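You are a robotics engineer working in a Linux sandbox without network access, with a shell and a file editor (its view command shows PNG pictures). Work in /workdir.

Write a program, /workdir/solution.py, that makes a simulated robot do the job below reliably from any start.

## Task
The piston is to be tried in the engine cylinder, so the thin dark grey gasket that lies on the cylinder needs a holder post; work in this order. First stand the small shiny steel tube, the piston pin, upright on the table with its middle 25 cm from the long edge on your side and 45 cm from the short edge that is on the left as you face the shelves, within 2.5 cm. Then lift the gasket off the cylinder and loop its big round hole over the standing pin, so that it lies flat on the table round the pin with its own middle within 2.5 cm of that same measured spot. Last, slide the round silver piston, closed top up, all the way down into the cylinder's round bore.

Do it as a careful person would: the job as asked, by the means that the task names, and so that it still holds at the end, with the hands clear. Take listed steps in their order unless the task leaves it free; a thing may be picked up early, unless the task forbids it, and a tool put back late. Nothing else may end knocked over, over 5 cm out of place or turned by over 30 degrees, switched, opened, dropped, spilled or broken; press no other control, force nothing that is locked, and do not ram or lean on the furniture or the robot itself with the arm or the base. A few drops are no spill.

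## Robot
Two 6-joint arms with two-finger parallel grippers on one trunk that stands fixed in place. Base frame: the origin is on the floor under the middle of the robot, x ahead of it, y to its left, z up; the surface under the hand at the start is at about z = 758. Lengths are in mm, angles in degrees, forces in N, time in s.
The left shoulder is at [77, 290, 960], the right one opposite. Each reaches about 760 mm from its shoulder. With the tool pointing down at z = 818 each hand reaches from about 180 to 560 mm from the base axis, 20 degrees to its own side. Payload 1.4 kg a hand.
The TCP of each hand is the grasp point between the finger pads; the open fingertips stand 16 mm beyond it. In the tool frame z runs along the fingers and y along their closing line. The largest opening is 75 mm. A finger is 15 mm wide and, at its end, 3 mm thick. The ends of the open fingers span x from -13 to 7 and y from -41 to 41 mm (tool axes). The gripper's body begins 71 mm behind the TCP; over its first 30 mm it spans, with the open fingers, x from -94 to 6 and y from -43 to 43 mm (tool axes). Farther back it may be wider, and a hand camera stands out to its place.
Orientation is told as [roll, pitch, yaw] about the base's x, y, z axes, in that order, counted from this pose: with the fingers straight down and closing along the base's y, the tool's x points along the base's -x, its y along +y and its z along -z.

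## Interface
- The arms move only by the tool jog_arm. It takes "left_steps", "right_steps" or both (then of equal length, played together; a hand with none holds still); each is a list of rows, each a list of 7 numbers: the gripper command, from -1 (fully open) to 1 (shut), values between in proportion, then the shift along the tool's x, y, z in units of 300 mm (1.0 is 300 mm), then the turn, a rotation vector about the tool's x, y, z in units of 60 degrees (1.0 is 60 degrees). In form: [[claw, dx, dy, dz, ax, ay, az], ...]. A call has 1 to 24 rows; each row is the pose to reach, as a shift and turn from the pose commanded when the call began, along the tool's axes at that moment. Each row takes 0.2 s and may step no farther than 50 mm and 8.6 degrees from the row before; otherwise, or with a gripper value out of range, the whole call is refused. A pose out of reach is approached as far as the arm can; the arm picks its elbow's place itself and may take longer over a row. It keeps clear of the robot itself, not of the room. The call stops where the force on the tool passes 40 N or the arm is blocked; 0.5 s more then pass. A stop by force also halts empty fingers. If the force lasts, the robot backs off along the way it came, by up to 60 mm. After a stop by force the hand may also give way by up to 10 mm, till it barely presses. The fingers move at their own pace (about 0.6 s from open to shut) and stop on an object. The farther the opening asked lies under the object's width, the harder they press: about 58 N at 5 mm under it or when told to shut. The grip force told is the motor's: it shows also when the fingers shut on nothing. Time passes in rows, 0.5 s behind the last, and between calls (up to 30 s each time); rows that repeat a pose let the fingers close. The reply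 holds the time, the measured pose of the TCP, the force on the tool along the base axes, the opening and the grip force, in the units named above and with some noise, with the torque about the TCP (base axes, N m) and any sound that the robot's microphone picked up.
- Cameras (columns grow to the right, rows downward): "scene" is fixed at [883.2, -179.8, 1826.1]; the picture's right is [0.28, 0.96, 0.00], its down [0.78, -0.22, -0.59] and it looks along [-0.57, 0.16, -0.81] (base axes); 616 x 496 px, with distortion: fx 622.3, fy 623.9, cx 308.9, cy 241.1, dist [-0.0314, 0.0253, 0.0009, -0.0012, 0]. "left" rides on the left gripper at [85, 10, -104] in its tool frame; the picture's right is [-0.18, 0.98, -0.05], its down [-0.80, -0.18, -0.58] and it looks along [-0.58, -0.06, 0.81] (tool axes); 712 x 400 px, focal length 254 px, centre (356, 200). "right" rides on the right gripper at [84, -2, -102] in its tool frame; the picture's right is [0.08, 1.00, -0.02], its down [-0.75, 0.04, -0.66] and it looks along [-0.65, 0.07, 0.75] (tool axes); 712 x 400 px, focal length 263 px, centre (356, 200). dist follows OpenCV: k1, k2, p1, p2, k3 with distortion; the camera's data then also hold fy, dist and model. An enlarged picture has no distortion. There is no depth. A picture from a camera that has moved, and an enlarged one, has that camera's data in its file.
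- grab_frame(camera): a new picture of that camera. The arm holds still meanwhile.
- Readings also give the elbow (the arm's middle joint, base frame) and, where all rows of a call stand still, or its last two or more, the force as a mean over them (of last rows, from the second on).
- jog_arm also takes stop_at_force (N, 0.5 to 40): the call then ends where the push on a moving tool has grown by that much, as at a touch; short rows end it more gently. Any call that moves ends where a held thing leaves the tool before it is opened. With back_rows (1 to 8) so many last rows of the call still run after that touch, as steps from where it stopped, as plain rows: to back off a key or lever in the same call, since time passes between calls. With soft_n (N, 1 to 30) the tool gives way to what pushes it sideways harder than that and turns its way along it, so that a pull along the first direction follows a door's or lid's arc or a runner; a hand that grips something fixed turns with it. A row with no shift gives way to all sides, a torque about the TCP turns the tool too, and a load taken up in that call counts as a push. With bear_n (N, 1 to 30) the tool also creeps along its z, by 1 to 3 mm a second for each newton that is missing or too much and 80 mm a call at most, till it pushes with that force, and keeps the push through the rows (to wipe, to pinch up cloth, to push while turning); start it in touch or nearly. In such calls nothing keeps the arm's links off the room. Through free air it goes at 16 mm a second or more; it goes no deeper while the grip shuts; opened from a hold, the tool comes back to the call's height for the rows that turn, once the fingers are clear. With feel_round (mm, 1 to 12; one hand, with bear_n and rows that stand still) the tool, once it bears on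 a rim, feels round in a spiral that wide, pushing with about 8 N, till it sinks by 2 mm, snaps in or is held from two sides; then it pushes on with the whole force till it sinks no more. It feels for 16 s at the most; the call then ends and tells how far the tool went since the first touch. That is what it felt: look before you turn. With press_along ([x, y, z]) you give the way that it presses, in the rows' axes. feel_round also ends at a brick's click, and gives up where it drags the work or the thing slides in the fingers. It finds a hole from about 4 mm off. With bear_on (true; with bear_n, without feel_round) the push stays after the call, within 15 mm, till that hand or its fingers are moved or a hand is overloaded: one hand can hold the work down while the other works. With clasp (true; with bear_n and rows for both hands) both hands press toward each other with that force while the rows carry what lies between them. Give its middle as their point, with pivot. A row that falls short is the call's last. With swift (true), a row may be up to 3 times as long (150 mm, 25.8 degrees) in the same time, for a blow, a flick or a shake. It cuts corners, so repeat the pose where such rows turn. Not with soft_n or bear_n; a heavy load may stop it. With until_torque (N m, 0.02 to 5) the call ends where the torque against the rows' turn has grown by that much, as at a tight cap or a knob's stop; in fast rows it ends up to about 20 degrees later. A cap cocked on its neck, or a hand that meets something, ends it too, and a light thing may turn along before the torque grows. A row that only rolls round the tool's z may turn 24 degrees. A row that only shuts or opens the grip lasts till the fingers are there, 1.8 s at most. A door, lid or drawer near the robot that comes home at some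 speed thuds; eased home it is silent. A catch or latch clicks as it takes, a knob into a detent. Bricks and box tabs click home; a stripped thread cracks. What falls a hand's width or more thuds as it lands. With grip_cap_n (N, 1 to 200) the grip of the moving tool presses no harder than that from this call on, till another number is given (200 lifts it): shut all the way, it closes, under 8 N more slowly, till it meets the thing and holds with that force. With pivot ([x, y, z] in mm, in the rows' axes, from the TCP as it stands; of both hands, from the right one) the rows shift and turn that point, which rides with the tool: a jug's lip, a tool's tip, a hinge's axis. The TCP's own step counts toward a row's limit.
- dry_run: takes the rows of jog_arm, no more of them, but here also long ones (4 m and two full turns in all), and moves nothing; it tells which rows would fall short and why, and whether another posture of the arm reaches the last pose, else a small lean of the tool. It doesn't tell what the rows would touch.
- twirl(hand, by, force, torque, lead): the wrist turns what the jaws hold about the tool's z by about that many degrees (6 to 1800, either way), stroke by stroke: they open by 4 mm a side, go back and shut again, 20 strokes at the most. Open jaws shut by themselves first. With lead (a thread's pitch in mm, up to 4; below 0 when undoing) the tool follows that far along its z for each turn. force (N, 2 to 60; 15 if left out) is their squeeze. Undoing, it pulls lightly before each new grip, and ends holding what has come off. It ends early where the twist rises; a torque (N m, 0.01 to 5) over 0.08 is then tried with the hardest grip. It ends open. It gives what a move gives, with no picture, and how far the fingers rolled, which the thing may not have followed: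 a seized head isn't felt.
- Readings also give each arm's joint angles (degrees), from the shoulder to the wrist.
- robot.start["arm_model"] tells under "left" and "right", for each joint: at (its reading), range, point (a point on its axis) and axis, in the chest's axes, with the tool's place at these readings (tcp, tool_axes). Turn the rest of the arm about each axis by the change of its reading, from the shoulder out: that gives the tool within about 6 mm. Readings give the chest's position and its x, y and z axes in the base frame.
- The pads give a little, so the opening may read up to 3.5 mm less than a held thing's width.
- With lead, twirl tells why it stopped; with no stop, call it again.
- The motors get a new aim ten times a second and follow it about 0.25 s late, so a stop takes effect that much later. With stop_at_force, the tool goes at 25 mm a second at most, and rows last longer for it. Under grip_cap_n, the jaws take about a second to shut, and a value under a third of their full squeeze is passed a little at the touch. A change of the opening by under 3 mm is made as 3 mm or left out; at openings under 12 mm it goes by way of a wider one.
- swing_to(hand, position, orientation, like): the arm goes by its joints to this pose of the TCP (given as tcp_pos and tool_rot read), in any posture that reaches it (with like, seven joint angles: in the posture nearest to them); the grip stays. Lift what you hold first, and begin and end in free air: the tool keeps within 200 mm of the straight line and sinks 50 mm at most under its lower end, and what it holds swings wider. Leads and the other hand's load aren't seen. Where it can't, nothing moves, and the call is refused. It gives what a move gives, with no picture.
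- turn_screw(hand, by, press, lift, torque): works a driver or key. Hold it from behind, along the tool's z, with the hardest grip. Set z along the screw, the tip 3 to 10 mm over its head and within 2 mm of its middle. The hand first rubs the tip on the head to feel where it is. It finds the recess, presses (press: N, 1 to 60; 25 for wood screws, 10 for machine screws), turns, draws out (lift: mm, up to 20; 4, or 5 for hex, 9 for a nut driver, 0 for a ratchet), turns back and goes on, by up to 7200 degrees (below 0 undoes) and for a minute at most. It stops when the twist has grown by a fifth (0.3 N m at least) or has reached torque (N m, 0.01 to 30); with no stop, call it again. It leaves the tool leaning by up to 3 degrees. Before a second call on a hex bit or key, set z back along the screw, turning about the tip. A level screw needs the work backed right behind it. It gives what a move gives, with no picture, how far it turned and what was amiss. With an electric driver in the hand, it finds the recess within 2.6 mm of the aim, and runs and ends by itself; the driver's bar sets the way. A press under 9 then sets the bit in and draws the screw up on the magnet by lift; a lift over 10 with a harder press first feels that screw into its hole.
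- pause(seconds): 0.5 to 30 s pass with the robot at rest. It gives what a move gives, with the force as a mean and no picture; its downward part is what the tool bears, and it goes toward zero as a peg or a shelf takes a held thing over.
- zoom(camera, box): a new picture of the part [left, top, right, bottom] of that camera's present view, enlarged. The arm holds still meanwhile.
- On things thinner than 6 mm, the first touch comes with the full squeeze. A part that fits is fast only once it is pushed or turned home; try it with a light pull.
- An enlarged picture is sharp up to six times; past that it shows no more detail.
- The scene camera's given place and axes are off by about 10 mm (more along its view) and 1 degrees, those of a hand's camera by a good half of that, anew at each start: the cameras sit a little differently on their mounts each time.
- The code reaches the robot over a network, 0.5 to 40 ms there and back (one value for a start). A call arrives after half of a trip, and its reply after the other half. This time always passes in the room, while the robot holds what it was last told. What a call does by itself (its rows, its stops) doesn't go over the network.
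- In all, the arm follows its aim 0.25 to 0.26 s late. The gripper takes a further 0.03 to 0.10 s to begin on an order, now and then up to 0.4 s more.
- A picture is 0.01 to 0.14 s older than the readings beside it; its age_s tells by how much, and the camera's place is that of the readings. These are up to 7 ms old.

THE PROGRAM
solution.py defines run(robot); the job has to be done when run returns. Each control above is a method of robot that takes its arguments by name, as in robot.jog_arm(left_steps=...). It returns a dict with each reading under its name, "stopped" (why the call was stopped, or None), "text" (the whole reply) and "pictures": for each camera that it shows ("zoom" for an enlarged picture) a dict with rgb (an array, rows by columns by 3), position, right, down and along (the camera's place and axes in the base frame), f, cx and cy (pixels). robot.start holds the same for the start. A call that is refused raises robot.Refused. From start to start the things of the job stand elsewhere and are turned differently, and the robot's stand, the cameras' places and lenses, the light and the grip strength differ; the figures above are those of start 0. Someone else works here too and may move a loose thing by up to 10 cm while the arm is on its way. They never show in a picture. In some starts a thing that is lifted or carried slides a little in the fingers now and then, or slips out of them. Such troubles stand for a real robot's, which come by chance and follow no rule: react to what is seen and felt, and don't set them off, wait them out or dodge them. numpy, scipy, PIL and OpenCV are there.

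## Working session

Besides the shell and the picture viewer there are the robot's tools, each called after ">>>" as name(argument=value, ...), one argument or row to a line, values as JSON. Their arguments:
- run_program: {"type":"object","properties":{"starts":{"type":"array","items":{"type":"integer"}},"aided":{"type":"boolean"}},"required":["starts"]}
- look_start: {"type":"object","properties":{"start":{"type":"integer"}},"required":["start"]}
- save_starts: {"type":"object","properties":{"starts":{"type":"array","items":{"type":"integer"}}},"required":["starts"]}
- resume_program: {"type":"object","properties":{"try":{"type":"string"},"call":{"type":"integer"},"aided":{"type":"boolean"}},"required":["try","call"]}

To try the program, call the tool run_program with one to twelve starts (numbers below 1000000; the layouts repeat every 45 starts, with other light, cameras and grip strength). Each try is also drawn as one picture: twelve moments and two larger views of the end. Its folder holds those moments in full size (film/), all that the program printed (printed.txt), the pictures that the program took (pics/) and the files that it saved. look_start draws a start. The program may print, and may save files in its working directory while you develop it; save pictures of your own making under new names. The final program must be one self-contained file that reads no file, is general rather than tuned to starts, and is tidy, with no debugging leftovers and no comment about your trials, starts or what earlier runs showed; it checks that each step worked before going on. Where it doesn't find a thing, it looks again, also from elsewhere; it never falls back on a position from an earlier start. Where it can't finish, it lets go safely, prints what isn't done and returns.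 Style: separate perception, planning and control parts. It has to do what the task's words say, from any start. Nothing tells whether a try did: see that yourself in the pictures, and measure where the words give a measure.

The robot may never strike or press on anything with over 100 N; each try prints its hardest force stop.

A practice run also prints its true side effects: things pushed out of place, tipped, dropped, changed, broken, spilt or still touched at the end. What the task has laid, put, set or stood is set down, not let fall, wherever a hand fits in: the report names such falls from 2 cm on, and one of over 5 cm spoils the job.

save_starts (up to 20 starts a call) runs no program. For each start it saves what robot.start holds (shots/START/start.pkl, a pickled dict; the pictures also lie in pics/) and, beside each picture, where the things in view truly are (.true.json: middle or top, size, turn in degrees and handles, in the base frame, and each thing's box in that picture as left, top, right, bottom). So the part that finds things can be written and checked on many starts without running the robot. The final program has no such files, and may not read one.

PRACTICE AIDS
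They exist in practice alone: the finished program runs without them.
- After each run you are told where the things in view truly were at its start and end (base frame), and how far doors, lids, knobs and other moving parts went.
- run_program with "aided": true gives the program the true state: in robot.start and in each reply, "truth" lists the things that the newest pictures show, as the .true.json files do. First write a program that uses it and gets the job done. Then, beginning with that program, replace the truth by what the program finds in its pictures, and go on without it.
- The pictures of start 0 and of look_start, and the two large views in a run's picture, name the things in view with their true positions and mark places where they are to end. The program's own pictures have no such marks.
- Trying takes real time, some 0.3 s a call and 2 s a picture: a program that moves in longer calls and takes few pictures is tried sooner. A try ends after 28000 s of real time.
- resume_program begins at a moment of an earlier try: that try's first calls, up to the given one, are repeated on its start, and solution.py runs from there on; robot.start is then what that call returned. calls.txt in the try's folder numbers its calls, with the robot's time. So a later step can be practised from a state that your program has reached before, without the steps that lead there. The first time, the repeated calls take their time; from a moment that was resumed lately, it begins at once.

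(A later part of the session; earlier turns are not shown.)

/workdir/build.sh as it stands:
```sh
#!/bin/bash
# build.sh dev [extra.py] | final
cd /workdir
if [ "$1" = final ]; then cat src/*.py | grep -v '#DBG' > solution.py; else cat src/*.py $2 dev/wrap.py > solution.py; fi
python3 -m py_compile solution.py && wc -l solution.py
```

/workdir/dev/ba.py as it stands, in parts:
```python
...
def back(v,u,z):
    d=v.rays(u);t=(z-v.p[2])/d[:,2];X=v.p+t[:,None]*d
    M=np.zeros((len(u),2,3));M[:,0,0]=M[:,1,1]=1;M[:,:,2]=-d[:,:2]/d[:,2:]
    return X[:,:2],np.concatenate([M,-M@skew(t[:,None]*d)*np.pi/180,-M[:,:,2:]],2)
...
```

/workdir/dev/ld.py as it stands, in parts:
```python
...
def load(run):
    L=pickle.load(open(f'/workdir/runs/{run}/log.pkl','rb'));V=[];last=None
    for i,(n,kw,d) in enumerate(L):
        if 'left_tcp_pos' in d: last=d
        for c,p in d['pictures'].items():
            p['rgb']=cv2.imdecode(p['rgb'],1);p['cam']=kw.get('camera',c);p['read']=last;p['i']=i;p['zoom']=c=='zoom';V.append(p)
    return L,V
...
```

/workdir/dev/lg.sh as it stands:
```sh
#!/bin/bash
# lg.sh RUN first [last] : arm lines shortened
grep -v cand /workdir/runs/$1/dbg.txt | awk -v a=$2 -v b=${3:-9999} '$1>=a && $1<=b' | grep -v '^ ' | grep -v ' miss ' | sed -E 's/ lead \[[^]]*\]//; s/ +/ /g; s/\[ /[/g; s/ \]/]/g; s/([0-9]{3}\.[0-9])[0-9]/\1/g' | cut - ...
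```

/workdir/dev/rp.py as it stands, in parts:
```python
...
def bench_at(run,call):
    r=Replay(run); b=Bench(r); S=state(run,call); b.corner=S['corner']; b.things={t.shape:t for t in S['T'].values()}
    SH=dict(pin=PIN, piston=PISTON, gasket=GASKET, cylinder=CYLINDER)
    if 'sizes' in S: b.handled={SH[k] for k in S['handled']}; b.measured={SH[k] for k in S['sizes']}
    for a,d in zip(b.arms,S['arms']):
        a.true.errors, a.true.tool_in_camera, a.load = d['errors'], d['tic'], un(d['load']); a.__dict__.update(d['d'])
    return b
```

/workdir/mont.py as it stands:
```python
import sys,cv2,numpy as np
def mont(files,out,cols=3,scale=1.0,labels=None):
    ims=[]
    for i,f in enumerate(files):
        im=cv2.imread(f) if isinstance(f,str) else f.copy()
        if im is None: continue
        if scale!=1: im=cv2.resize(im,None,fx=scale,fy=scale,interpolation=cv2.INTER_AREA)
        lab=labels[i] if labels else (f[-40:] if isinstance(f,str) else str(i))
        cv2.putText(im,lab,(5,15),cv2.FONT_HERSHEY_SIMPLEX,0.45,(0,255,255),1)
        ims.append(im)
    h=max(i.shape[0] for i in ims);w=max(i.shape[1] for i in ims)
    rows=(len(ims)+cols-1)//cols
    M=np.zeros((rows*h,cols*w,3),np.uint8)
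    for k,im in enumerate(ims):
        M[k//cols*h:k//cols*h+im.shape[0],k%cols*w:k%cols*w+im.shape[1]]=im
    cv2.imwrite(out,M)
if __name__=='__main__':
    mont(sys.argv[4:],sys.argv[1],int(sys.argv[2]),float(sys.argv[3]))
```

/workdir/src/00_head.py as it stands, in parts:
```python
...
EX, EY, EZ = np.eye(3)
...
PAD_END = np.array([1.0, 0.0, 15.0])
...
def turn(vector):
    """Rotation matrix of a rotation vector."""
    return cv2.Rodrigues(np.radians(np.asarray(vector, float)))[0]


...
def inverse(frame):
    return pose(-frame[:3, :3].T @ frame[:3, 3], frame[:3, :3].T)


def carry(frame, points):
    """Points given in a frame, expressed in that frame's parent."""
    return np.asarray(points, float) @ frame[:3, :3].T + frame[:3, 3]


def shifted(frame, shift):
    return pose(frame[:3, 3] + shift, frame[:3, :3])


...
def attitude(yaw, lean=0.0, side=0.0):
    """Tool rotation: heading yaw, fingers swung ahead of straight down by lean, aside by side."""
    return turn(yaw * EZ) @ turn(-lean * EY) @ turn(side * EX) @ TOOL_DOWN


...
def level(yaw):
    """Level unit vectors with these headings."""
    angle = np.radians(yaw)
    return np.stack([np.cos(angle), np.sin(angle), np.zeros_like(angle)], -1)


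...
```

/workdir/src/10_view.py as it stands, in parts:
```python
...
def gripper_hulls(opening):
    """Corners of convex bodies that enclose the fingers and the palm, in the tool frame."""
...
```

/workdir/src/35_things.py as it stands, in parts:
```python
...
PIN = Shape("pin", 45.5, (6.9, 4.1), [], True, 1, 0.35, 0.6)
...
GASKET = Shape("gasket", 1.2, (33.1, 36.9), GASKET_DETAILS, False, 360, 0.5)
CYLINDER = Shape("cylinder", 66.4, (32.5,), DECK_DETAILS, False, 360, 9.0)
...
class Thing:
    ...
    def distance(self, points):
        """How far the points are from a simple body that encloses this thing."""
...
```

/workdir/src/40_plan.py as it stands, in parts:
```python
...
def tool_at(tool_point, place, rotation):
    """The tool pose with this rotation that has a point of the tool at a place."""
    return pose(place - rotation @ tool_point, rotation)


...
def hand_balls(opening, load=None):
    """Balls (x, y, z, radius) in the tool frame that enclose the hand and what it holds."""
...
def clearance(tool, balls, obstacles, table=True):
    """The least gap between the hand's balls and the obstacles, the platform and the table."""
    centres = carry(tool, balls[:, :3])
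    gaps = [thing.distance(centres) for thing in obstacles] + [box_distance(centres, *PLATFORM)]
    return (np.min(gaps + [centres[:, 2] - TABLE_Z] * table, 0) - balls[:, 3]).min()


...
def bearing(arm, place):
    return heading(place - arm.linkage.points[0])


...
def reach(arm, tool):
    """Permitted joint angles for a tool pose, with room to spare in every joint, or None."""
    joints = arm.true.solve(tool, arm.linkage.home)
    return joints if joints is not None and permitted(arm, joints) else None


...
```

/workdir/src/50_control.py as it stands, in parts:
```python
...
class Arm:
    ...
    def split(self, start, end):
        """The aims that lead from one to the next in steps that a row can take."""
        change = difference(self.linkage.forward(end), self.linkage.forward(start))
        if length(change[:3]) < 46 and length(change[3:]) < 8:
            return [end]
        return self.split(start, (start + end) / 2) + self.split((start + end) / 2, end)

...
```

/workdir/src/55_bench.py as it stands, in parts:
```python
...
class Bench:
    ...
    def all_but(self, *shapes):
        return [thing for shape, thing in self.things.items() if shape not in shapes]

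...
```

```bash
cd /workdir && cat > /tmp/p4.py <<'E'
exec(open('/workdir/dev/rp.py').read())
run='059_start35'
S=pickle.load(open(f'runs/{run}/states.pkl','rb')); L=pickle.load(open(f'runs/{run}/log.pkl','rb'))
b=bench_at('056_start35',49); arm=b.arms[1]; cyl=b.things[CYLINDER]; balls=hand_balls(45); cam=balls[balls[:,3]==15]
for c in sorted(S):
    s=pickle.loads(S[c]); arm.__dict__.update(s['arms'][1]['d']); T=arm.pose
    if c>120 and c<len(L):
        g=(carry(T,cam[:,:3])[:,2]-15).min()-834.6
        if g<3: print(c,T[:3,3].round(0),(-T[2,:3]).round(2),'gap %.1f'%g,carry(inverse(cyl.frame),carry(T,(99,-5,-120))).round(0),L[c][2]['right_ft_force'])
E
python3 /tmp/p4.py | cut -c1-120
```

```text
121 [ 456. -157.  776.] [0.42 0.   0.91] gap 2.1 [ 57. -22.  11.] [-1.5, -0.4, 5.2]
122 [ 456. -157.  777.] [0.42 0.   0.91] gap 2.5 [ 57. -22.  11.] [0.0, -0.1, 0.7]
133 [ 474. -152.  803.] [0.58 0.   0.81] gap 2.0 [ 54. -14.  10.] [-1.5, -0.1, 1.4]
134 [ 475. -151.  802.] [ 0.59 -0.    0.81] gap -0.5 [ 54. -13.   7.] [0.6, -0.6, 3.4]
135 [ 475. -151.  801.] [ 0.59 -0.    0.81] gap -0.8 [ 54. -13.   7.] [0.1, -0.4, 5.6]
136 [ 475. -151.  801.] [ 0.59 -0.    0.81] gap -1.0 [ 54. -13.   7.] [-1.3, -0.2, 6.9]
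137 [ 461. -156.  793.] [ 0.53 -0.    0.85] gap -0.2 [ 59. -24.   8.] [4.0, 1.3, 4.9]
138 [ 461. -156.  791.] [0.53 0.   0.85] gap -1.4 [ 59. -24.   7.] [-1.7, -0.4, 16.4]
139 [ 462. -156.  791.] [0.53 0.   0.85] gap -2.0 [ 58. -24.   6.] [-2.2, -1.6, 25.8]
140 [ 463. -156.  791.] [0.54 0.   0.84] gap -2.7 [ 58. -23.   5.] [-6.1, -1.5, 35.0]
141 [ 451. -160.  787.] [0.5  0.   0.87] gap 0.1 [ 62. -32.   8.] [-3.0, -1.2, 8.7]
142 [ 452. -159.  785.] [ 0.5  -0.    0.87] gap -1.6 [ 62. -31.   7.] [-5.4, -2.2, 22.2]
143 [ 453. -159.  785.] [0.5  0.   0.87] gap -2.3 [ 61. -30.   6.] [-4.7, -1.3, 35.7]
144 [ 451. -159.  788.] [ 0.49 -0.    0.87] gap 2.8 [ 61. -31.  11.] [1.3, 0.1, 1.9]
145 [ 452. -159.  788.] [ 0.49 -0.    0.87] gap 2.5 [ 61. -31.  11.] [-0.5, -0.7, 0.2]
155 [ 479. -150.  824.] [ 0.69 -0.    0.72] gap 1.4 [ 54. -13.   8.] [-0.6, 0.2, 1.5]
156 [ 479. -150.  822.] [ 0.7  -0.    0.72] gap -1.2 [ 54. -13.   6.] [-0.6, 0.4, 2.1]
157 [ 479. -150.  821.] [ 0.7  -0.    0.72] gap -2.4 [ 54. -13.   5.] [1.1, 1.6, 3.5]
158 [ 479. -150.  821.] [0.7  0.   0.72] gap -2.5 [ 54. -13.   4.] [0.3, -0.8, 4.0]
159 [ 469. -154.  813.] [0.66 0.   0.76] gap -1.8 [ 58. -22.   5.] [0.9, 0.5, 8.4]
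160 [ 468. -154.  811.] [0.65 0.   0.76] gap -3.3 [ 58. -23.   4.] [-0.1, -0.6, 17.6]
161 [ 469. -154.  811.] [0.66 0.   0.75] gap -4.4 [ 58. -22.   3.] [-4.6, -1.6, 29.9]
162 [ 468. -154.  808.] [0.66 0.   0.75] gap -7.4 [ 58. -23.  -0.] [-7.0, -3.3, 36.8]
163 [ 460. -157.  808.] [0.63 0.   0.78] gap -1.3 [ 61. -30.   6.] [-0.2, 0.3, 4.0]
164 [ 462. -156.  810.] [0.64 0.   0.77] gap -0.7 [ 60. -28.   7.] [1.3, -0.7, 0.1]
174 [ 481. -151.  846.] [ 0.79 -0.    0.62] gap 1.7 [ 54. -13.   8.] [-0.4, 1.0, 2.0]
175 [ 480. -152.  844.] [0.79 0.   0.62] gap -0.0 [ 54. -13.   7.] [-0.5, -0.6, 1.3]
176 [ 479. -149.  840.] [ 0.79 -0.    0.61] gap -4.2 [ 53. -14.   2.] [0.4, -0.7, 1.5]
177 [ 481. -148.  840.] [ 0.79 -0.    0.62] gap -4.3 [ 53. -12.   2.] [-3.1, -0.7, 3.4]
178 [ 480. -148.  839.] [ 0.79 -0.    0.62] gap -4.7 [ 53. -12.   2.] [-2.9, -0.6, 6.6]
179 [ 476. -150.  835.] [0.77 0.   0.64] gap -4.6 [ 55. -17.   2.] [1.4, 0.8, 8.8]
180 [ 475. -150.  833.] [0.77 0.   0.64] gap -6.1 [ 56. -18.   1.] [1.7, 0.1, 19.1]
181 [ 476. -151.  834.] [0.77 0.   0.63] gap -6.7 [ 55. -17.  -0.] [-2.3, -1.9, 26.9]
182 [ 469. -153.  830.] [0.75 0.   0.67] gap -4.3 [ 58. -23.   2.] [1.7, 0.9, 6.7]
183 [ 470. -153.  830.] [0.76 0.   0.65] gap -6.2 [ 58. -23.   1.] [-3.7, -1.0, 26.6]
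184 [ 468. -153.  831.] [0.75 0.   0.67] gap -3.7 [ 59. -25.   3.] [0.3, -0.7, 3.1]
185 [ 469. -153.  832.] [0.75 0.   0.66] gap -3.3 [ 58. -24.   3.] [-1.4, -1.0, 0.3]
195 [ 480. -158.  830.] [0.63 0.42 0.66] gap 2.4 [ 54. -14.  16.] [-4.1, -2.5, 1.1]
196 [ 482. -158.  828.] [0.63 0.42 0.65] gap -1.0 [ 54. -13.  12.] [-2.4, -1.3, 1.4]
197 [ 483. -158.  825.] [0.63 0.42 0.65] gap -4.1 [ 53. -12.   9.] [-0.1, -0.2, 1.6]
198 [ 481. -159.  822.] [0.63 0.42 0.65] gap -6.9 [ 55. -14.   6.] [0.2, 0.7, 1.4]
199 [ 483. -158.  821.] [0.63 0.43 0.65] gap -7.7 [ 53. -11.   6.] [-2.4, -2.5, 2.7]
200 [ 483. -158.  821.] [0.63 0.43 0.65] gap -8.4 [ 54. -11.   5.] [1.7, 1.5, 5.2]
201 [ 476. -158.  814.] [0.6  0.42 0.68] gap -8.1 [ 57. -16.   5.] [-0.1, 0.3, 7.3]
202 [ 477. -159.  815.] [0.6  0.44 0.66] gap -9.5 [ 57. -16.   4.] [0.1, 3.5, 14.0]
203 [ 469. -160.  809.] [0.56 0.44 0.7 ] gap -8.0 [ 60. -22.   6.] [0.0, 0.2, 7.6]
204 [ 470. -162.  810.] [0.57 0.46 0.68] gap -9.7 [ 60. -22.   5.] [-5.6, 3.5, 19.5]
205 [ 465. -163.  807.] [0.54 0.46 0.7 ] gap -8.1 [ 63. -26.   6.] [3.1, 1.8, 7.1]
206 [ 465. -164.  806.] [0.54 0.47 0.7 ] gap -9.3 [ 63. -25.   5.] [-4.5, 4.2, 21.7]
207 [ 467. -166.  807.] [0.54 0.49 0.68] gap -10.7 [ 62. -25.   4.] [-11.0, 6.5, 33.8]
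208 [ 465. -165.  806.] [0.53 0.49 0.7 ] gap -8.5 [ 63. -26.   6.] [2.1, 2.9, 7.5]
209 [ 465. -165.  808.] [0.53 0.49 0.69] gap -7.3 [ 63. -26.   8.] [-1.8, -1.3, -0.6]
220 [ 477. -142.  831.] [ 0.63 -0.42  0.65] gap 1.5 [ 53. -13.  11.] [-0.1, -0.4, 1.5]
221 [ 475. -142.  828.] [ 0.63 -0.42  0.65] gap -1.4 [ 53. -15.   8.] [-0.4, -0.3, 2.0]
222 [ 475. -143.  825.] [ 0.62 -0.43  0.66] gap -2.5 [ 54. -15.   7.] [-4.2, -1.0, 1.8]
223 [ 476. -144.  825.] [ 0.62 -0.42  0.66] gap -2.5 [ 54. -14.   7.] [-4.5, 0.7, 4.3]
224 [ 476. -143.  825.] [ 0.62 -0.43  0.66] gap -2.8 [ 53. -15.   6.] [-4.6, -1.9, 8.6]
225 [ 476. -146.  822.] [ 0.61 -0.42  0.67] gap -2.7 [ 53. -16.   7.] [-2.0, -0.6, 7.2]
226 [ 475. -145.  822.] [ 0.61 -0.43  0.67] gap -3.0 [ 53. -16.   6.] [0.9, -1.3, 13.6]
227 [ 473. -142.  824.] [ 0.61 -0.45  0.65] gap -3.2 [ 53. -16.   6.] [1.1, -1.5, 18.4]
228 [ 473. -145.  822.] [ 0.6  -0.44  0.67] gap -2.2 [ 53. -18.   7.] [-0.5, -1.0, 8.8]
229 [ 473. -145.  821.] [ 0.6  -0.44  0.67] gap -2.8 [ 53. -17.   7.] [2.3, -3.0, 15.4]
230 [ 473. -144.  822.] [ 0.6  -0.44  0.66] gap -3.4 [ 54. -17.   6.] [-0.4, -2.5, 20.5]
231 [ 472. -147.  820.] [ 0.59 -0.44  0.68] gap -2.2 [ 55. -19.   7.] [0.3, 0.0, 8.0]
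232 [ 472. -146.  820.] [ 0.59 -0.44  0.68] gap -2.8 [ 54. -19.   7.] [2.9, -2.4, 17.3]
233 [ 472. -145.  821.] [ 0.6  -0.44  0.66] gap -3.4 [ 54. -19.   6.] [0.2, -6.1, 24.8]
234 [ 470. -150.  819.] [ 0.59 -0.43  0.69] gap -1.9 [ 56. -21.   8.] [2.5, 0.5, 6.7]
235 [ 469. -151.  818.] [ 0.58 -0.43  0.69] gap -1.2 [ 56. -22.   8.] [1.3, -0.4, 0.5]
```

```bash
cd /workdir && cat > /tmp/t4.py <<'E'
exec(open('/workdir/dev/rp.py').read())
def hb(arm,opening):
    H=gripper_hulls(opening); H[-1]=np.array(list(itertools.product((7,-94),(-45,45),(-69,-110))))
    pairs = np.array([pair for hull in H for pair in itertools.combinations(hull, 2)])
    points = np.unique(np.vstack(np.linspace(pairs[:, 0], pairs[:, 1], 6)).round(1), axis=0)
    y=arm.true.stated_mount[1,3]
    stalk = np.linspace((70, y, -124, 9), (-44, 0, -160, 9), 8)
    camera = list(itertools.product((72, 86), (y-3, y+3), [-121], [15]))
    wrist = [(-44, 0, -140, 45), (-44, 0, -210, 55), (-115, 0, -190, 45)]
    return np.vstack([np.c_[points, np.zeros(len(points))], stalk, camera, wrist])
for run in ('056_start40','056_start41'):
    b=bench_at(run,50); pin=b.things[PIN]; others=b.all_but(PIN); print(run,pin.top,b.things[GASKET].top)
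    for arm in b.arms:
      balls=hb(arm,45); back=balls[balls[:,2]<-20]; print(arm.hand,arm.true.stated_mount[:3,3])
      for side in (-20,-10,0,10,20):
        s=f'{side:4d}'
        for swing in (-60,-50,-40,-35,-30,-25,-20,-15,-10,-5,0,10,20,30,40,60):
          for lean in range(10,80):
            yaw=bearing(arm,pin.top)+swing
            tool=tool_at(PAD_END,pin.top-8*EZ,turn(side*level(yaw))@attitude(yaw,lean))
            j=reach(arm,tool)
            if j is not None and reach(arm,shifted(tool,45*EZ)) is not None:
                c=carry(tool,back[:,:3]); g=np.min([t.distance(c) for t in others],0)-back[:,3]
                s+=f' |{swing}: L{lean} c{g.min():.0f}{"C" if back[g.argmin(),3]==15 else "s" if back[g.argmin(),3] else "f"} t{min(99,clearance(tool,back,[])):.0f}'; break
        print(s)
E
python3 /tmp/t4.py
```

```text
056_start40 [ 687.4  -104.22  803.72] [ 590.6  -159.41  831.34]
left [  79.41    2.38 -102.12]
 -20 |-15: L76 c9f t-28 |-10: L72 c10f t-18 |-5: L69 c6f t-10 |0: L67 c1f t-5 |10: L65 c-2f t0 |20: L64 c-4f t3 |30: L68 c-7f t-7
 -10 |-20: L77 c3f t-32 |-15: L73 c5f t-21 |-10: L70 c6f t-13 |-5: L68 c2f t-8 |0: L67 c-4f t-5 |10: L66 c-9f t-2 |20: L68 c-11f t-8 |30: L77 c-19f t-32
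   0 |-25: L78 c7f t-34 |-20: L73 c0f t-21 |-15: L70 c-0f t-13 |-10: L68 c1f t-7 |-5: L67 c-2f t-4 |0: L67 c-8f t-4 |10: L68 c-15f t-7 |20: L73 c-21f t-21
  10 |-30: L77 c12f t-31 |-25: L71 c4f t-15 |-20: L68 c-1f t-7 |-15: L67 c-4f t-4 |-10: L66 c-3f t-1 |-5: L66 c-6f t-1 |0: L67 c-11f t-4 |10: L70 c-22f t-12 |20: L77 c-32f t-31
  20 |-35: L75 c13f t-24 |-30: L68 c5f t-6 |-25: L65 c1f t2 |-20: L64 c-4f t5 |-15: L64 c-9f t5 |-10: L64 c-9f t5 |-5: L65 c-10f t2 |0: L67 c-15f t-3 |10: L72 c-22f t-16
right [  82.6   -13.47 -103.26]
 -20 |-50: L76 c-1f t-22 |-40: L65 c-2f t6 |-35: L61 c-2f t16 |-30: L57 c0f t27 |-25: L54 c2f t35 |-20: L51 c3f t41 |-15: L48 c-2C t43 |-10: L46 c-10C t44 |-5: L44 c-9C t45 |0: L42 c-5C t46 |10: L39 c2C t47 |20: L37 c7C t48 |30: L36 c5f t49 |40: L35 c-1f t49 |60: L42 c-13f t46
 -10 |-50: L70 c-4f t-10 |-40: L60 c-4f t17 |-35: L56 c-4f t28 |-30: L52 c-2f t39 |-25: L50 c-1f t45 |-20: L47 c-0f t50 |-15: L46 c-5C t51 |-10: L44 c-8C t52 |-5: L43 c-7C t52 |0: L42 c-5C t53 |10: L41 c-3C t53 |20: L40 c-0C t54 |30: L41 c-3C t53 |40: L44 c-11C t52 |60: L65 c-20f t3
   0 |-50: L62 c-8f t10 |-40: L52 c-6f t37 |-35: L49 c-6f t46 |-30: L47 c-4f t51 |-25: L45 c-3f t57 |-20: L44 c-1f t58 |-15: L43 c-7C t59 |-10: L42 c-6C t59 |-5: L42 c-6C t59 |0: L42 c-6C t59 |10: L42 c-6C t59 |20: L44 c-12C t58 |30: L47 c-19C t51 |40: L52 c-22C t37 |60: L79 c-24f t-37
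  10 |-60: L66 c-3f t-4 |-50: L50 c-10f t40 |-40: L44 c-9f t52 |-35: L42 c-9f t53 |-30: L41 c-7f t53 |-25: L41 c-3f t53 |-20: L40 c-2f t54 |-15: L40 c-4C t54 |-10: L41 c-7C t53 |-5: L41 c-7C t53 |0: L42 c-10C t53 |10: L44 c-15C t52 |20: L47 c-22C t48 |30: L52 c-33C t34 |40: L59 c-23C t15
  20 |-60: L42 c-10f t46 |-50: L36 c-9f t49 |-40: L35 c-11f t49 |-35: L35 c-8f t49 |-30: L35 c-8f t49 |-25: L36 c-6f t49 |-20: L37 c-4f t48 |-15: L38 c-5C t48 |-10: L39 c-7C t47 |-5: L40 c-10C t47 |0: L42 c-15C t46 |10: L46 c-24C t44 |20: L50 c-34C t36 |30: L57 c-37C t18 |40: L65 c-26C t-3
056_start41 [763.7  -99.35 804.1 ] [ 565.89 -213.8   834.3 ]
left [ 85.77   3.88 -99.23]
 -20
 -10
   0
  10
  20
right [  82.04  -10.87 -104.46]
 -20 |-25: L79 c21C t-30 |-20: L73 c11C t-15 |-15: L69 c5C t-5 |-10: L66 c5C t3 |-5: L64 c-0C t8 |0: L62 c-4C t13 |10: L60 c-10C t19 |20: L59 c-2C t21 |30: L61 c21C t16 |40: L68 c23s t-2
 -10 |-25: L74 c27C t-21 |-20: L70 c16C t-10 |-15: L67 c7C t-2 |-10: L65 c4C t3 |-5: L63 c1C t9 |0: L62 c-4C t11 |10: L62 c-9C t11 |20: L63 c-0C t9 |30: L67 c24C t-2
   0 |-30: L74 c47C t-23 |-25: L69 c33C t-10 |-20: L67 c20C t-4 |-15: L65 c9C t2 |-10: L63 c4C t7 |-5: L63 c2C t7 |0: L62 c-3C t10 |10: L63 c-9C t7 |20: L66 c-1C t-1 |30: L73 c16s t-20
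  10 |-35: L72 c52f t-20 |-30: L67 c49C t-6 |-25: L65 c35C t-1 |-20: L63 c22C t5 |-15: L62 c10C t8 |-10: L62 c4C t8 |-5: L62 c4C t8 |0: L62 c-2C t8 |10: L65 c-8C t-1 |20: L70 c-4C t-14
  20 |-40: L68 c54f t-10 |-35: L64 c50s t1 |-30: L61 c46C t8 |-25: L60 c33C t11 |-20: L59 c21C t14 |-15: L59 c9C t14 |-10: L60 c4C t11 |-5: L61 c5C t8 |0: L62 c-1C t6 |10: L66 c-6C t-5 |20: L73 c-3C t-23
```

```bash
cd /workdir && cat > /tmp/t5.py <<'E'
exec(open('/tmp/t4.py').read().split("for run in")[0])
for run in ('056_start40',):
    b=bench_at(run,50); pin=b.things[PIN]; others=b.all_but(PIN); print(run,pin.top,b.things[GASKET].top)
    arm=b.arms[1]
    for y in (-13,0,12):
      arm.true.stated_mount=arm.true.stated_mount.copy(); y0=arm.true.stated_mount[1,3]
      for opening in (45,26):
        arm.true.stated_mount[1,3]=y; balls=hb(arm,opening); back=balls[balls[:,2]<-20]; arm.true.stated_mount[1,3]=y0
        s=f'{y} {opening:4d}'
        for swing in (-60,-50,-40,-35,-30,-25,-20,-15,-10,-5,0,10):
          for lean in range(10,80):
            yaw=bearing(arm,pin.top)+swing
            tool=tool_at(PAD_END,pin.top-8*EZ,attitude(yaw,lean))
            j=reach(arm,tool)
            if j is not None and reach(arm,shifted(tool,45*EZ)) is not None:
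                c=carry(tool,back[:,:3]); g=np.min([t.distance(c) for t in others],0)-back[:,3]
                s+=f' |{swing}: L{lean} C{g[back[:,3]>0].min():.0f} f{g[back[:,3]==0].min():.0f}'; break
        print(s)
E
python3 /tmp/t5.py; grep -h "PLAN pin" runs/05[2-5]*/dbg.txt | awk '$8>45' | sort -k8 -n | cut -c1-100; grep -l "PLAN pin .* lean [56]" runs/05[2-4]*/dbg.txt
```

```text
056_start40 [ 687.4  -104.22  803.72] [ 590.6  -159.41  831.34]
-13   45 |-50: L62 C40 f-8 |-40: L52 C31 f-6 |-35: L49 C23 f-6 |-30: L47 C15 f-4 |-25: L45 C7 f-3 |-20: L44 C1 f-1 |-15: L43 C-7 f3 |-10: L42 C-6 f5 |-5: L42 C-6 f6 |0: L42 C-6 f8 |10: L42 C-6 f14
-13   26 |-50: L62 C40 f1 |-40: L52 C31 f-3 |-35: L49 C23 f-1 |-30: L47 C15 f-0 |-25: L45 C7 f-1 |-20: L44 C1 f-1 |-15: L43 C-7 f2 |-10: L42 C-6 f5 |-5: L42 C-6 f6 |0: L42 C-6 f6 |10: L42 C-6 f9
0   45 |-50: L62 C46 f-8 |-40: L52 C33 f-6 |-35: L49 C30 f-6 |-30: L47 C22 f-4 |-25: L45 C15 f-3 |-20: L44 C8 f-1 |-15: L43 C1 f3 |-10: L42 C-5 f5 |-5: L42 C-6 f6 |0: L42 C-6 f8 |10: L42 C-6 f14
0   26 |-50: L62 C46 f1 |-40: L52 C33 f-3 |-35: L49 C30 f-1 |-30: L47 C22 f-0 |-25: L45 C15 f-1 |-20: L44 C8 f-1 |-15: L43 C1 f2 |-10: L42 C-5 f5 |-5: L42 C-6 f6 |0: L42 C-6 f6 |10: L42 C-6 f9
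12   45 |-50: L62 C53 f-8 |-40: L52 C38 f-6 |-35: L49 C33 f-6 |-30: L47 C29 f-4 |-25: L45 C22 f-3 |-20: L44 C15 f-1 |-15: L43 C9 f3 |-10: L42 C1 f5 |-5: L42 C-5 f6 |0: L42 C-6 f8 |10: L42 C-6 f14
12   26 |-50: L62 C53 f1 |-40: L52 C38 f-3 |-35: L49 C33 f-1 |-30: L47 C29 f-0 |-25: L45 C22 f-1 |-20: L44 C15 f-1 |-15: L43 C9 f2 |-10: L42 C1 f5 |-5: L42 C-5 f6 |0: L42 C-6 f6 |10: L42 C-6 f9
53 PLAN pin left room 1.0 lean 50.0 swing 0.0 0.0
52 PLAN pin left room 1.0 lean 53.0 swing 0.0 0.0
49 PLAN pin left room 1.0 lean 56.0 swing 0.0 0.0
52 PLAN pin left room 0.71 lean 63.0 swing 0.0 0.0
52 PLAN pin left room 0.95 lean 63.0 swing 0.0 0.0
runs/052_start102/dbg.txt
runs/053_start112/dbg.txt
runs/053_start113/dbg.txt
runs/053_start119/dbg.txt
runs/054_start139/dbg.txt
```

```bash
cd /workdir && python3 dev/resume.py 056_start40 49 'arm = bench.arms[1]
    def trial(side, swing, lean, depth, opening=32, inset=2):
        pin = bench.things[PIN]; yaw = bearing(arm, pin.top) + swing
        tool = tool_at(PAD_END - inset * EZ, pin.top - depth * EZ, turn(side * level(yaw)) @ attitude(yaw, lean))
        grip = Grip(arm, inverse(pin.frame) @ tool, 2 * pin.radius + 1, opening, 30)
        handler.pick_up(pin, grip)
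        r = robot.zoom(camera="right", box=[256, 60, 456, 200]); t = [np.array(t["middle"]) for t in r["truth"] if t["name"] == "wrist pin"]
        print("TRIAL", side, swing, lean, depth, "w", arm.opening, "off", t and ((t[0] - (arm.held.top + arm.held.foot) / 2) @ turn(yaw * EZ)).round(1))
        closing = arm.pose[:3, 1]
        arm.load = arm.held.moved(turn_about(carry(arm.pose, PAD_END), side * level(yaw))).moved(inverse(arm.pose))
        sq = replace(grip, tool=inverse(arm.load.frame))
        target = next(upright_at([bench.spot], [])(sq, pin))
        handler.put_down(arm, target)
        print("  now", bench.find(PIN).top, bench.things[PIN].tilt)
    for a in ((-20, 22, 38, 11), (0, 0, 38, 11), (20, -20, 38, 11), (-30, 20, 35, 13), (20, -20, 58, 11), (-20, 20, 38, 8), (-20, 20, 38, 15)): trial(*a)
' && echo ok
```

```text
2620 solution.py
ok
```

>>> resume_program(
  try="056_start40",
  call=49,
  aided=true,
)

```text
start 40: the program crashed; ended at 122 s after 3 calls; force stops 0; side effects: none; picture: runs/060_start40/film.png
truly, at the start (base frame, mm): wrist pin middle [687.0, -102.0, 781.0], turned 129.0 degrees; steel head gasket middle [591.0, -171.0, 830.0], turned -93.0 degrees; piston middle [476.0, -272.0, 778.0], turned 163.0 degrees; engine cylinder middle [591.0, -159.0, 794.0], turned -93.0 degrees; short socket middle [582.0, -447.0, 772.0], turned -138.0 degrees; can lid middle [695.0, -470.0, 941.0], turned -18.0 degrees
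truly, at the end (base frame, mm): wrist pin middle [687.0, -102.0, 781.0], turned 129.0 degrees; steel head gasket middle [591.0, -171.0, 830.0], turned -93.0 degrees; piston middle [476.0, -272.0, 778.0], turned 163.0 degrees; engine cylinder middle [591.0, -159.0, 794.0], turned -93.0 degrees; head nut middle [867.0, -78.0, 762.0], turned -37.0 degrees; head nut middle [873.0, -10.0, 762.0], turned -92.0 degrees; roller weight pack middle [884.0, -191.0, 774.0]; head nut middle [917.0, -78.0, 762.0], turned -25.0 degrees; head nut middle [888.0, 32.0, 762.0], turned 22.0 degrees; nut dish middle [1002.0, 31.0, 781.0], turned -105.0 degrees; parts cleaner can middle [695.0, -470.0, 848.0], turned -18.0 degrees; can lid middle [695.0, -470.0, 941.0], turned -18.0 degrees; clutch spring box middle [1042.0, -220.0, 787.0], turned -89.0 degrees; cylinder head middle [876.0, 259.0, 796.0], turned -75.0 degrees; spark plug middle [872.0, 277.0, 843.0], turned -75.0 degrees; zip bag of screws middle [1046.0, -316.0, 811.0]
Traceback (most recent call last):
  File "solution.py", line 2618, in run
    try: _run(rec)
         ~~~~^^^^^
  File "solution.py", line 2575, in run
    for a in ((-20, 22, 38, 11), (0, 0, 38, 11), (20, -20, 38, 11), (-30, 20, 35, 13), (20, -20, 58, 11), (-20, 20, 38, 8), (-20, 20, 38, 15)): trial(*a)
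                                                                                                                                                ~~~~~^^^^
  File "solution.py", line 2566, in trial
    handler.pick_up(pin, grip)
    ~~~~~~~~~~~~~~~^^^^^^^^^^^
  File "solution.py", line 2189, in pick_up
    thing = self.approach(grip, thing, np.clip((grip.opening - grip.width) / 20, 0.7, 1.5))
  File "solution.py", line 2181, in approach
    thing = bench.glance(arm, thing)
  File "solution.py", line 2138, in glance
    raise Setback(f"the {thing.shape.name} is not where it was")
<run_path>.Setback: the pin is not where it was
```

```bash
cd /workdir && dev/lg.sh 060_start40 0; ls runs/060_start40/pics | tail -3; python3 - <<'E'
import cv2,glob
f=sorted(glob.glob('/workdir/runs/060_start40/pics/*zoom*.png'))[-1]; print(f); cv2.imwrite('/workdir/v/a.png',cv2.imread(f))
E
sed -n 215,330p src/35_things.py
```

```text
0 TRUTH {'st pin': ([687.0, -102.0, 781.0], 129.0, 0), 'gasket': ([591.0, -171.0, 830.0], -93.0, 0), 'piston': ([476.0, -272.0, 778.0], 163.0, 0), 'linder': ([591.0, -159
1 r 118.5 [646.9 -107.0 881.1] F [3.2 0.1 1.5] w 32.5 0.0 
2 r 121.6 [681.3 -94.52 831.0] F [-4.3 -1.2 1.7] w 32.5 0.1 
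3 GLANCE pin [688.3 -102.7 803.3] [0.9 1.42 -0.36] 0.29 0.35
3 Traceback (most recent call last):
3 real 4.04 cpu 0.59
064_zoom.png
067_zoom.json
067_zoom.png
/workdir/runs/060_start40/pics/067_zoom.png
        return clear / shown


def fit(thing, views, reach=3.0, shift=(5, 5, 1), tilt=0.0, size=0.0):
    """The thing fitted to the views; shift, tilt and size say how uncertain each still is."""
    def changed(values):
        growth = values[6] * thing.height * EZ
        return replace(thing, frame=shifted(nudged(thing.frame, values[:6]), growth),
                       scale=thing.scale * (1 + values[6]))

    spread = np.r_[shift, tilt, tilt, 5.0, size]
    reaches = [max(0.5, reach * share) for share in (1, 0.7, 0.45, 0.3, 0.2, 0)]
    values, shares = fit_edges(views, lambda v, view: changed(v).outline(view), np.zeros(7),
                               spread, reaches)
    support = shares[:, 0] @ shares[:, 1] / max(shares[:, 0].sum(), 0.4)
    return replace(changed(values), support=support)


def rated(thing, views):
    """The thing with the support that it has if each view may be a millimetre or two off."""
    showing = closest_views(thing, views) or views
    supports = [fit(thing, [view], 2.0, (1.5, 1.5, 1.5)).support for view in showing]
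    return replace(thing, support=np.mean(supports))


def snapped(thing, view, shifts):
    """The thing moved by the shift that brings its outline onto the most edges."""
    points, tangents, facing = thing.outline(view)
    return thing.moved(pose(best_shift(view, points[facing], tangents[facing], shifts)))


def scan(thing, view, reach):
    """The thing shifted level, within reach, to where its outline meets the most edges."""
    steps = np.arange(-reach, reach, 0.6)
    return snapped(thing, view, np.array(list(itertools.product(steps, steps, [0]))))


def refit(thing, view, shift, tilt=0.0, spin=0.0, starts=16):
    """The best of several fits that start as far from the thing as it may have moved."""
    spread = np.r_[shift, tilt, tilt, min(spin, thing.shape.symmetry)]
    changes = np.random.default_rng(0).uniform(-1, 1, (starts, 6)) * spread
    guesses = [thing, scan(thing, view, 15)]
    guesses += [replace(guess, frame=nudged(guess.frame, change))
                for guess, change in zip(guesses * starts, changes)]
    best = best_supported(fit(guess, [view], 4.0, shift, tilt) for guess in guesses)
    steps = (0, -3.5, -2, -1.3, 1.3, 2, 3.5) if thing.shape.grooves else (0,)
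    guesses = [best.moved(pose(step * best.axis)) for step in steps]
    return clearest((fit(guess, [view], 1.0, shift, tilt) for guess in guesses), [view])


def slipped_places(thing, tool, view):
    """Where the view may show a held thing that has slid and swivelled between the pads."""
    steps, pad = np.arange(-32, 33), carry(tool, PAD_END)
    shifts = np.array(list(itertools.product(steps, [0], steps))) @ tool[:3, :3].T
    for angle in range(-75, 76, 5):
        guess = thing.moved(turn_about(pad, angle * tool[:3, 1]))
        yield fit(snapped(guess, view, shifts), [view], 3.0, (4, 4, 4), tilt=4)


def clearest(things, views):
    return max(things, key=lambda thing: thing.evidence(views))


def best_supported(things):
    return max(things, key=lambda thing: thing.support)


def faintest_circle(thing, views):
    """How clearly the least clear of the thing's circles shows; this tells look-alikes apart."""
    def clarity(radius):
        points, tangents = circle(radius, 48)
        clear, shown = np.hstack([edge_evidence(view, thing.at(points), thing.along(tangents))
                                  for view in views]).sum(1)
        return clear / max(shown, 1)

    return min(map(clarity, thing.shape.circles))


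def with_tongues(piston, views):
    """The piston turned so that its x axis runs through the two tongues of its skirt.

    The crown looks the same every quarter turn, but the pin holes lie between the tongues.
    """
    ring, runs = circle(PIN_HOLE_RADIUS, 24)
    votes = np.zeros(2)
    for view, quarter in itertools.product(views, range(4)):
        outward, sideways = level(90 * quarter), level(90 * quarter + 90)
        bulge = np.sqrt(PISTON.radius ** 2 - ring[:, :1] ** 2)
        points = piston.at(bulge * outward + ring[:, :2] @ [sideways, EZ] - PIN_HOLE_DEPTH * EZ)
        tangents = piston.along(runs[:, :2] @ [sideways, EZ])
        clear, shown = np.max([edge_evidence(view, points + slip * EZ, tangents, 0.05)
                               for slip in (-1, 0, 1)], 0)
        facing = max(unit(view.eye - points.mean(0)) @ piston.along(outward) - 0.05, 0)
        votes[quarter % 2] += facing ** 2 * (clear - 0.3 * shown).mean()
        if facing: dbg('   tongue', quarter, facing, clear.mean(), shown.mean())  #DBG
    return piston.spun(90 * votes.argmin())


def in_bore(piston, cylinder):
    return piston.tilt < 10 and length((piston.top - cylinder.top)[:2]) < 15


def piston_in_bore(piston, cylinder, views):
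    """The piston at the depth in the bore at which the views show the pockets of its crown."""
    mouth = cylinder.at(circle(cylinder.shape.radius - 2, 36)[0])
    through_mouth = [view.only(mouth) for view in views]

    def seeing(guess):
        return views if guess.top[2] > cylinder.top[2] else through_mouth

    guesses = [Thing(CROWN, pose(cylinder.top + height * EZ, turn(yaw * EZ)), piston.scale)
               for height in np.arange(-cylinder.height - 3, 2) + piston.height
               for yaw in np.arange(-45, 45, 3) + piston.yaw]
    guesses.sort(key=lambda guess: -guess.evidence(seeing(guess)))
    crown = best_supported(fit(guess, seeing(guess), shift=(2, 2, 3), tilt=3)
                           for guess in guesses[:12])
```

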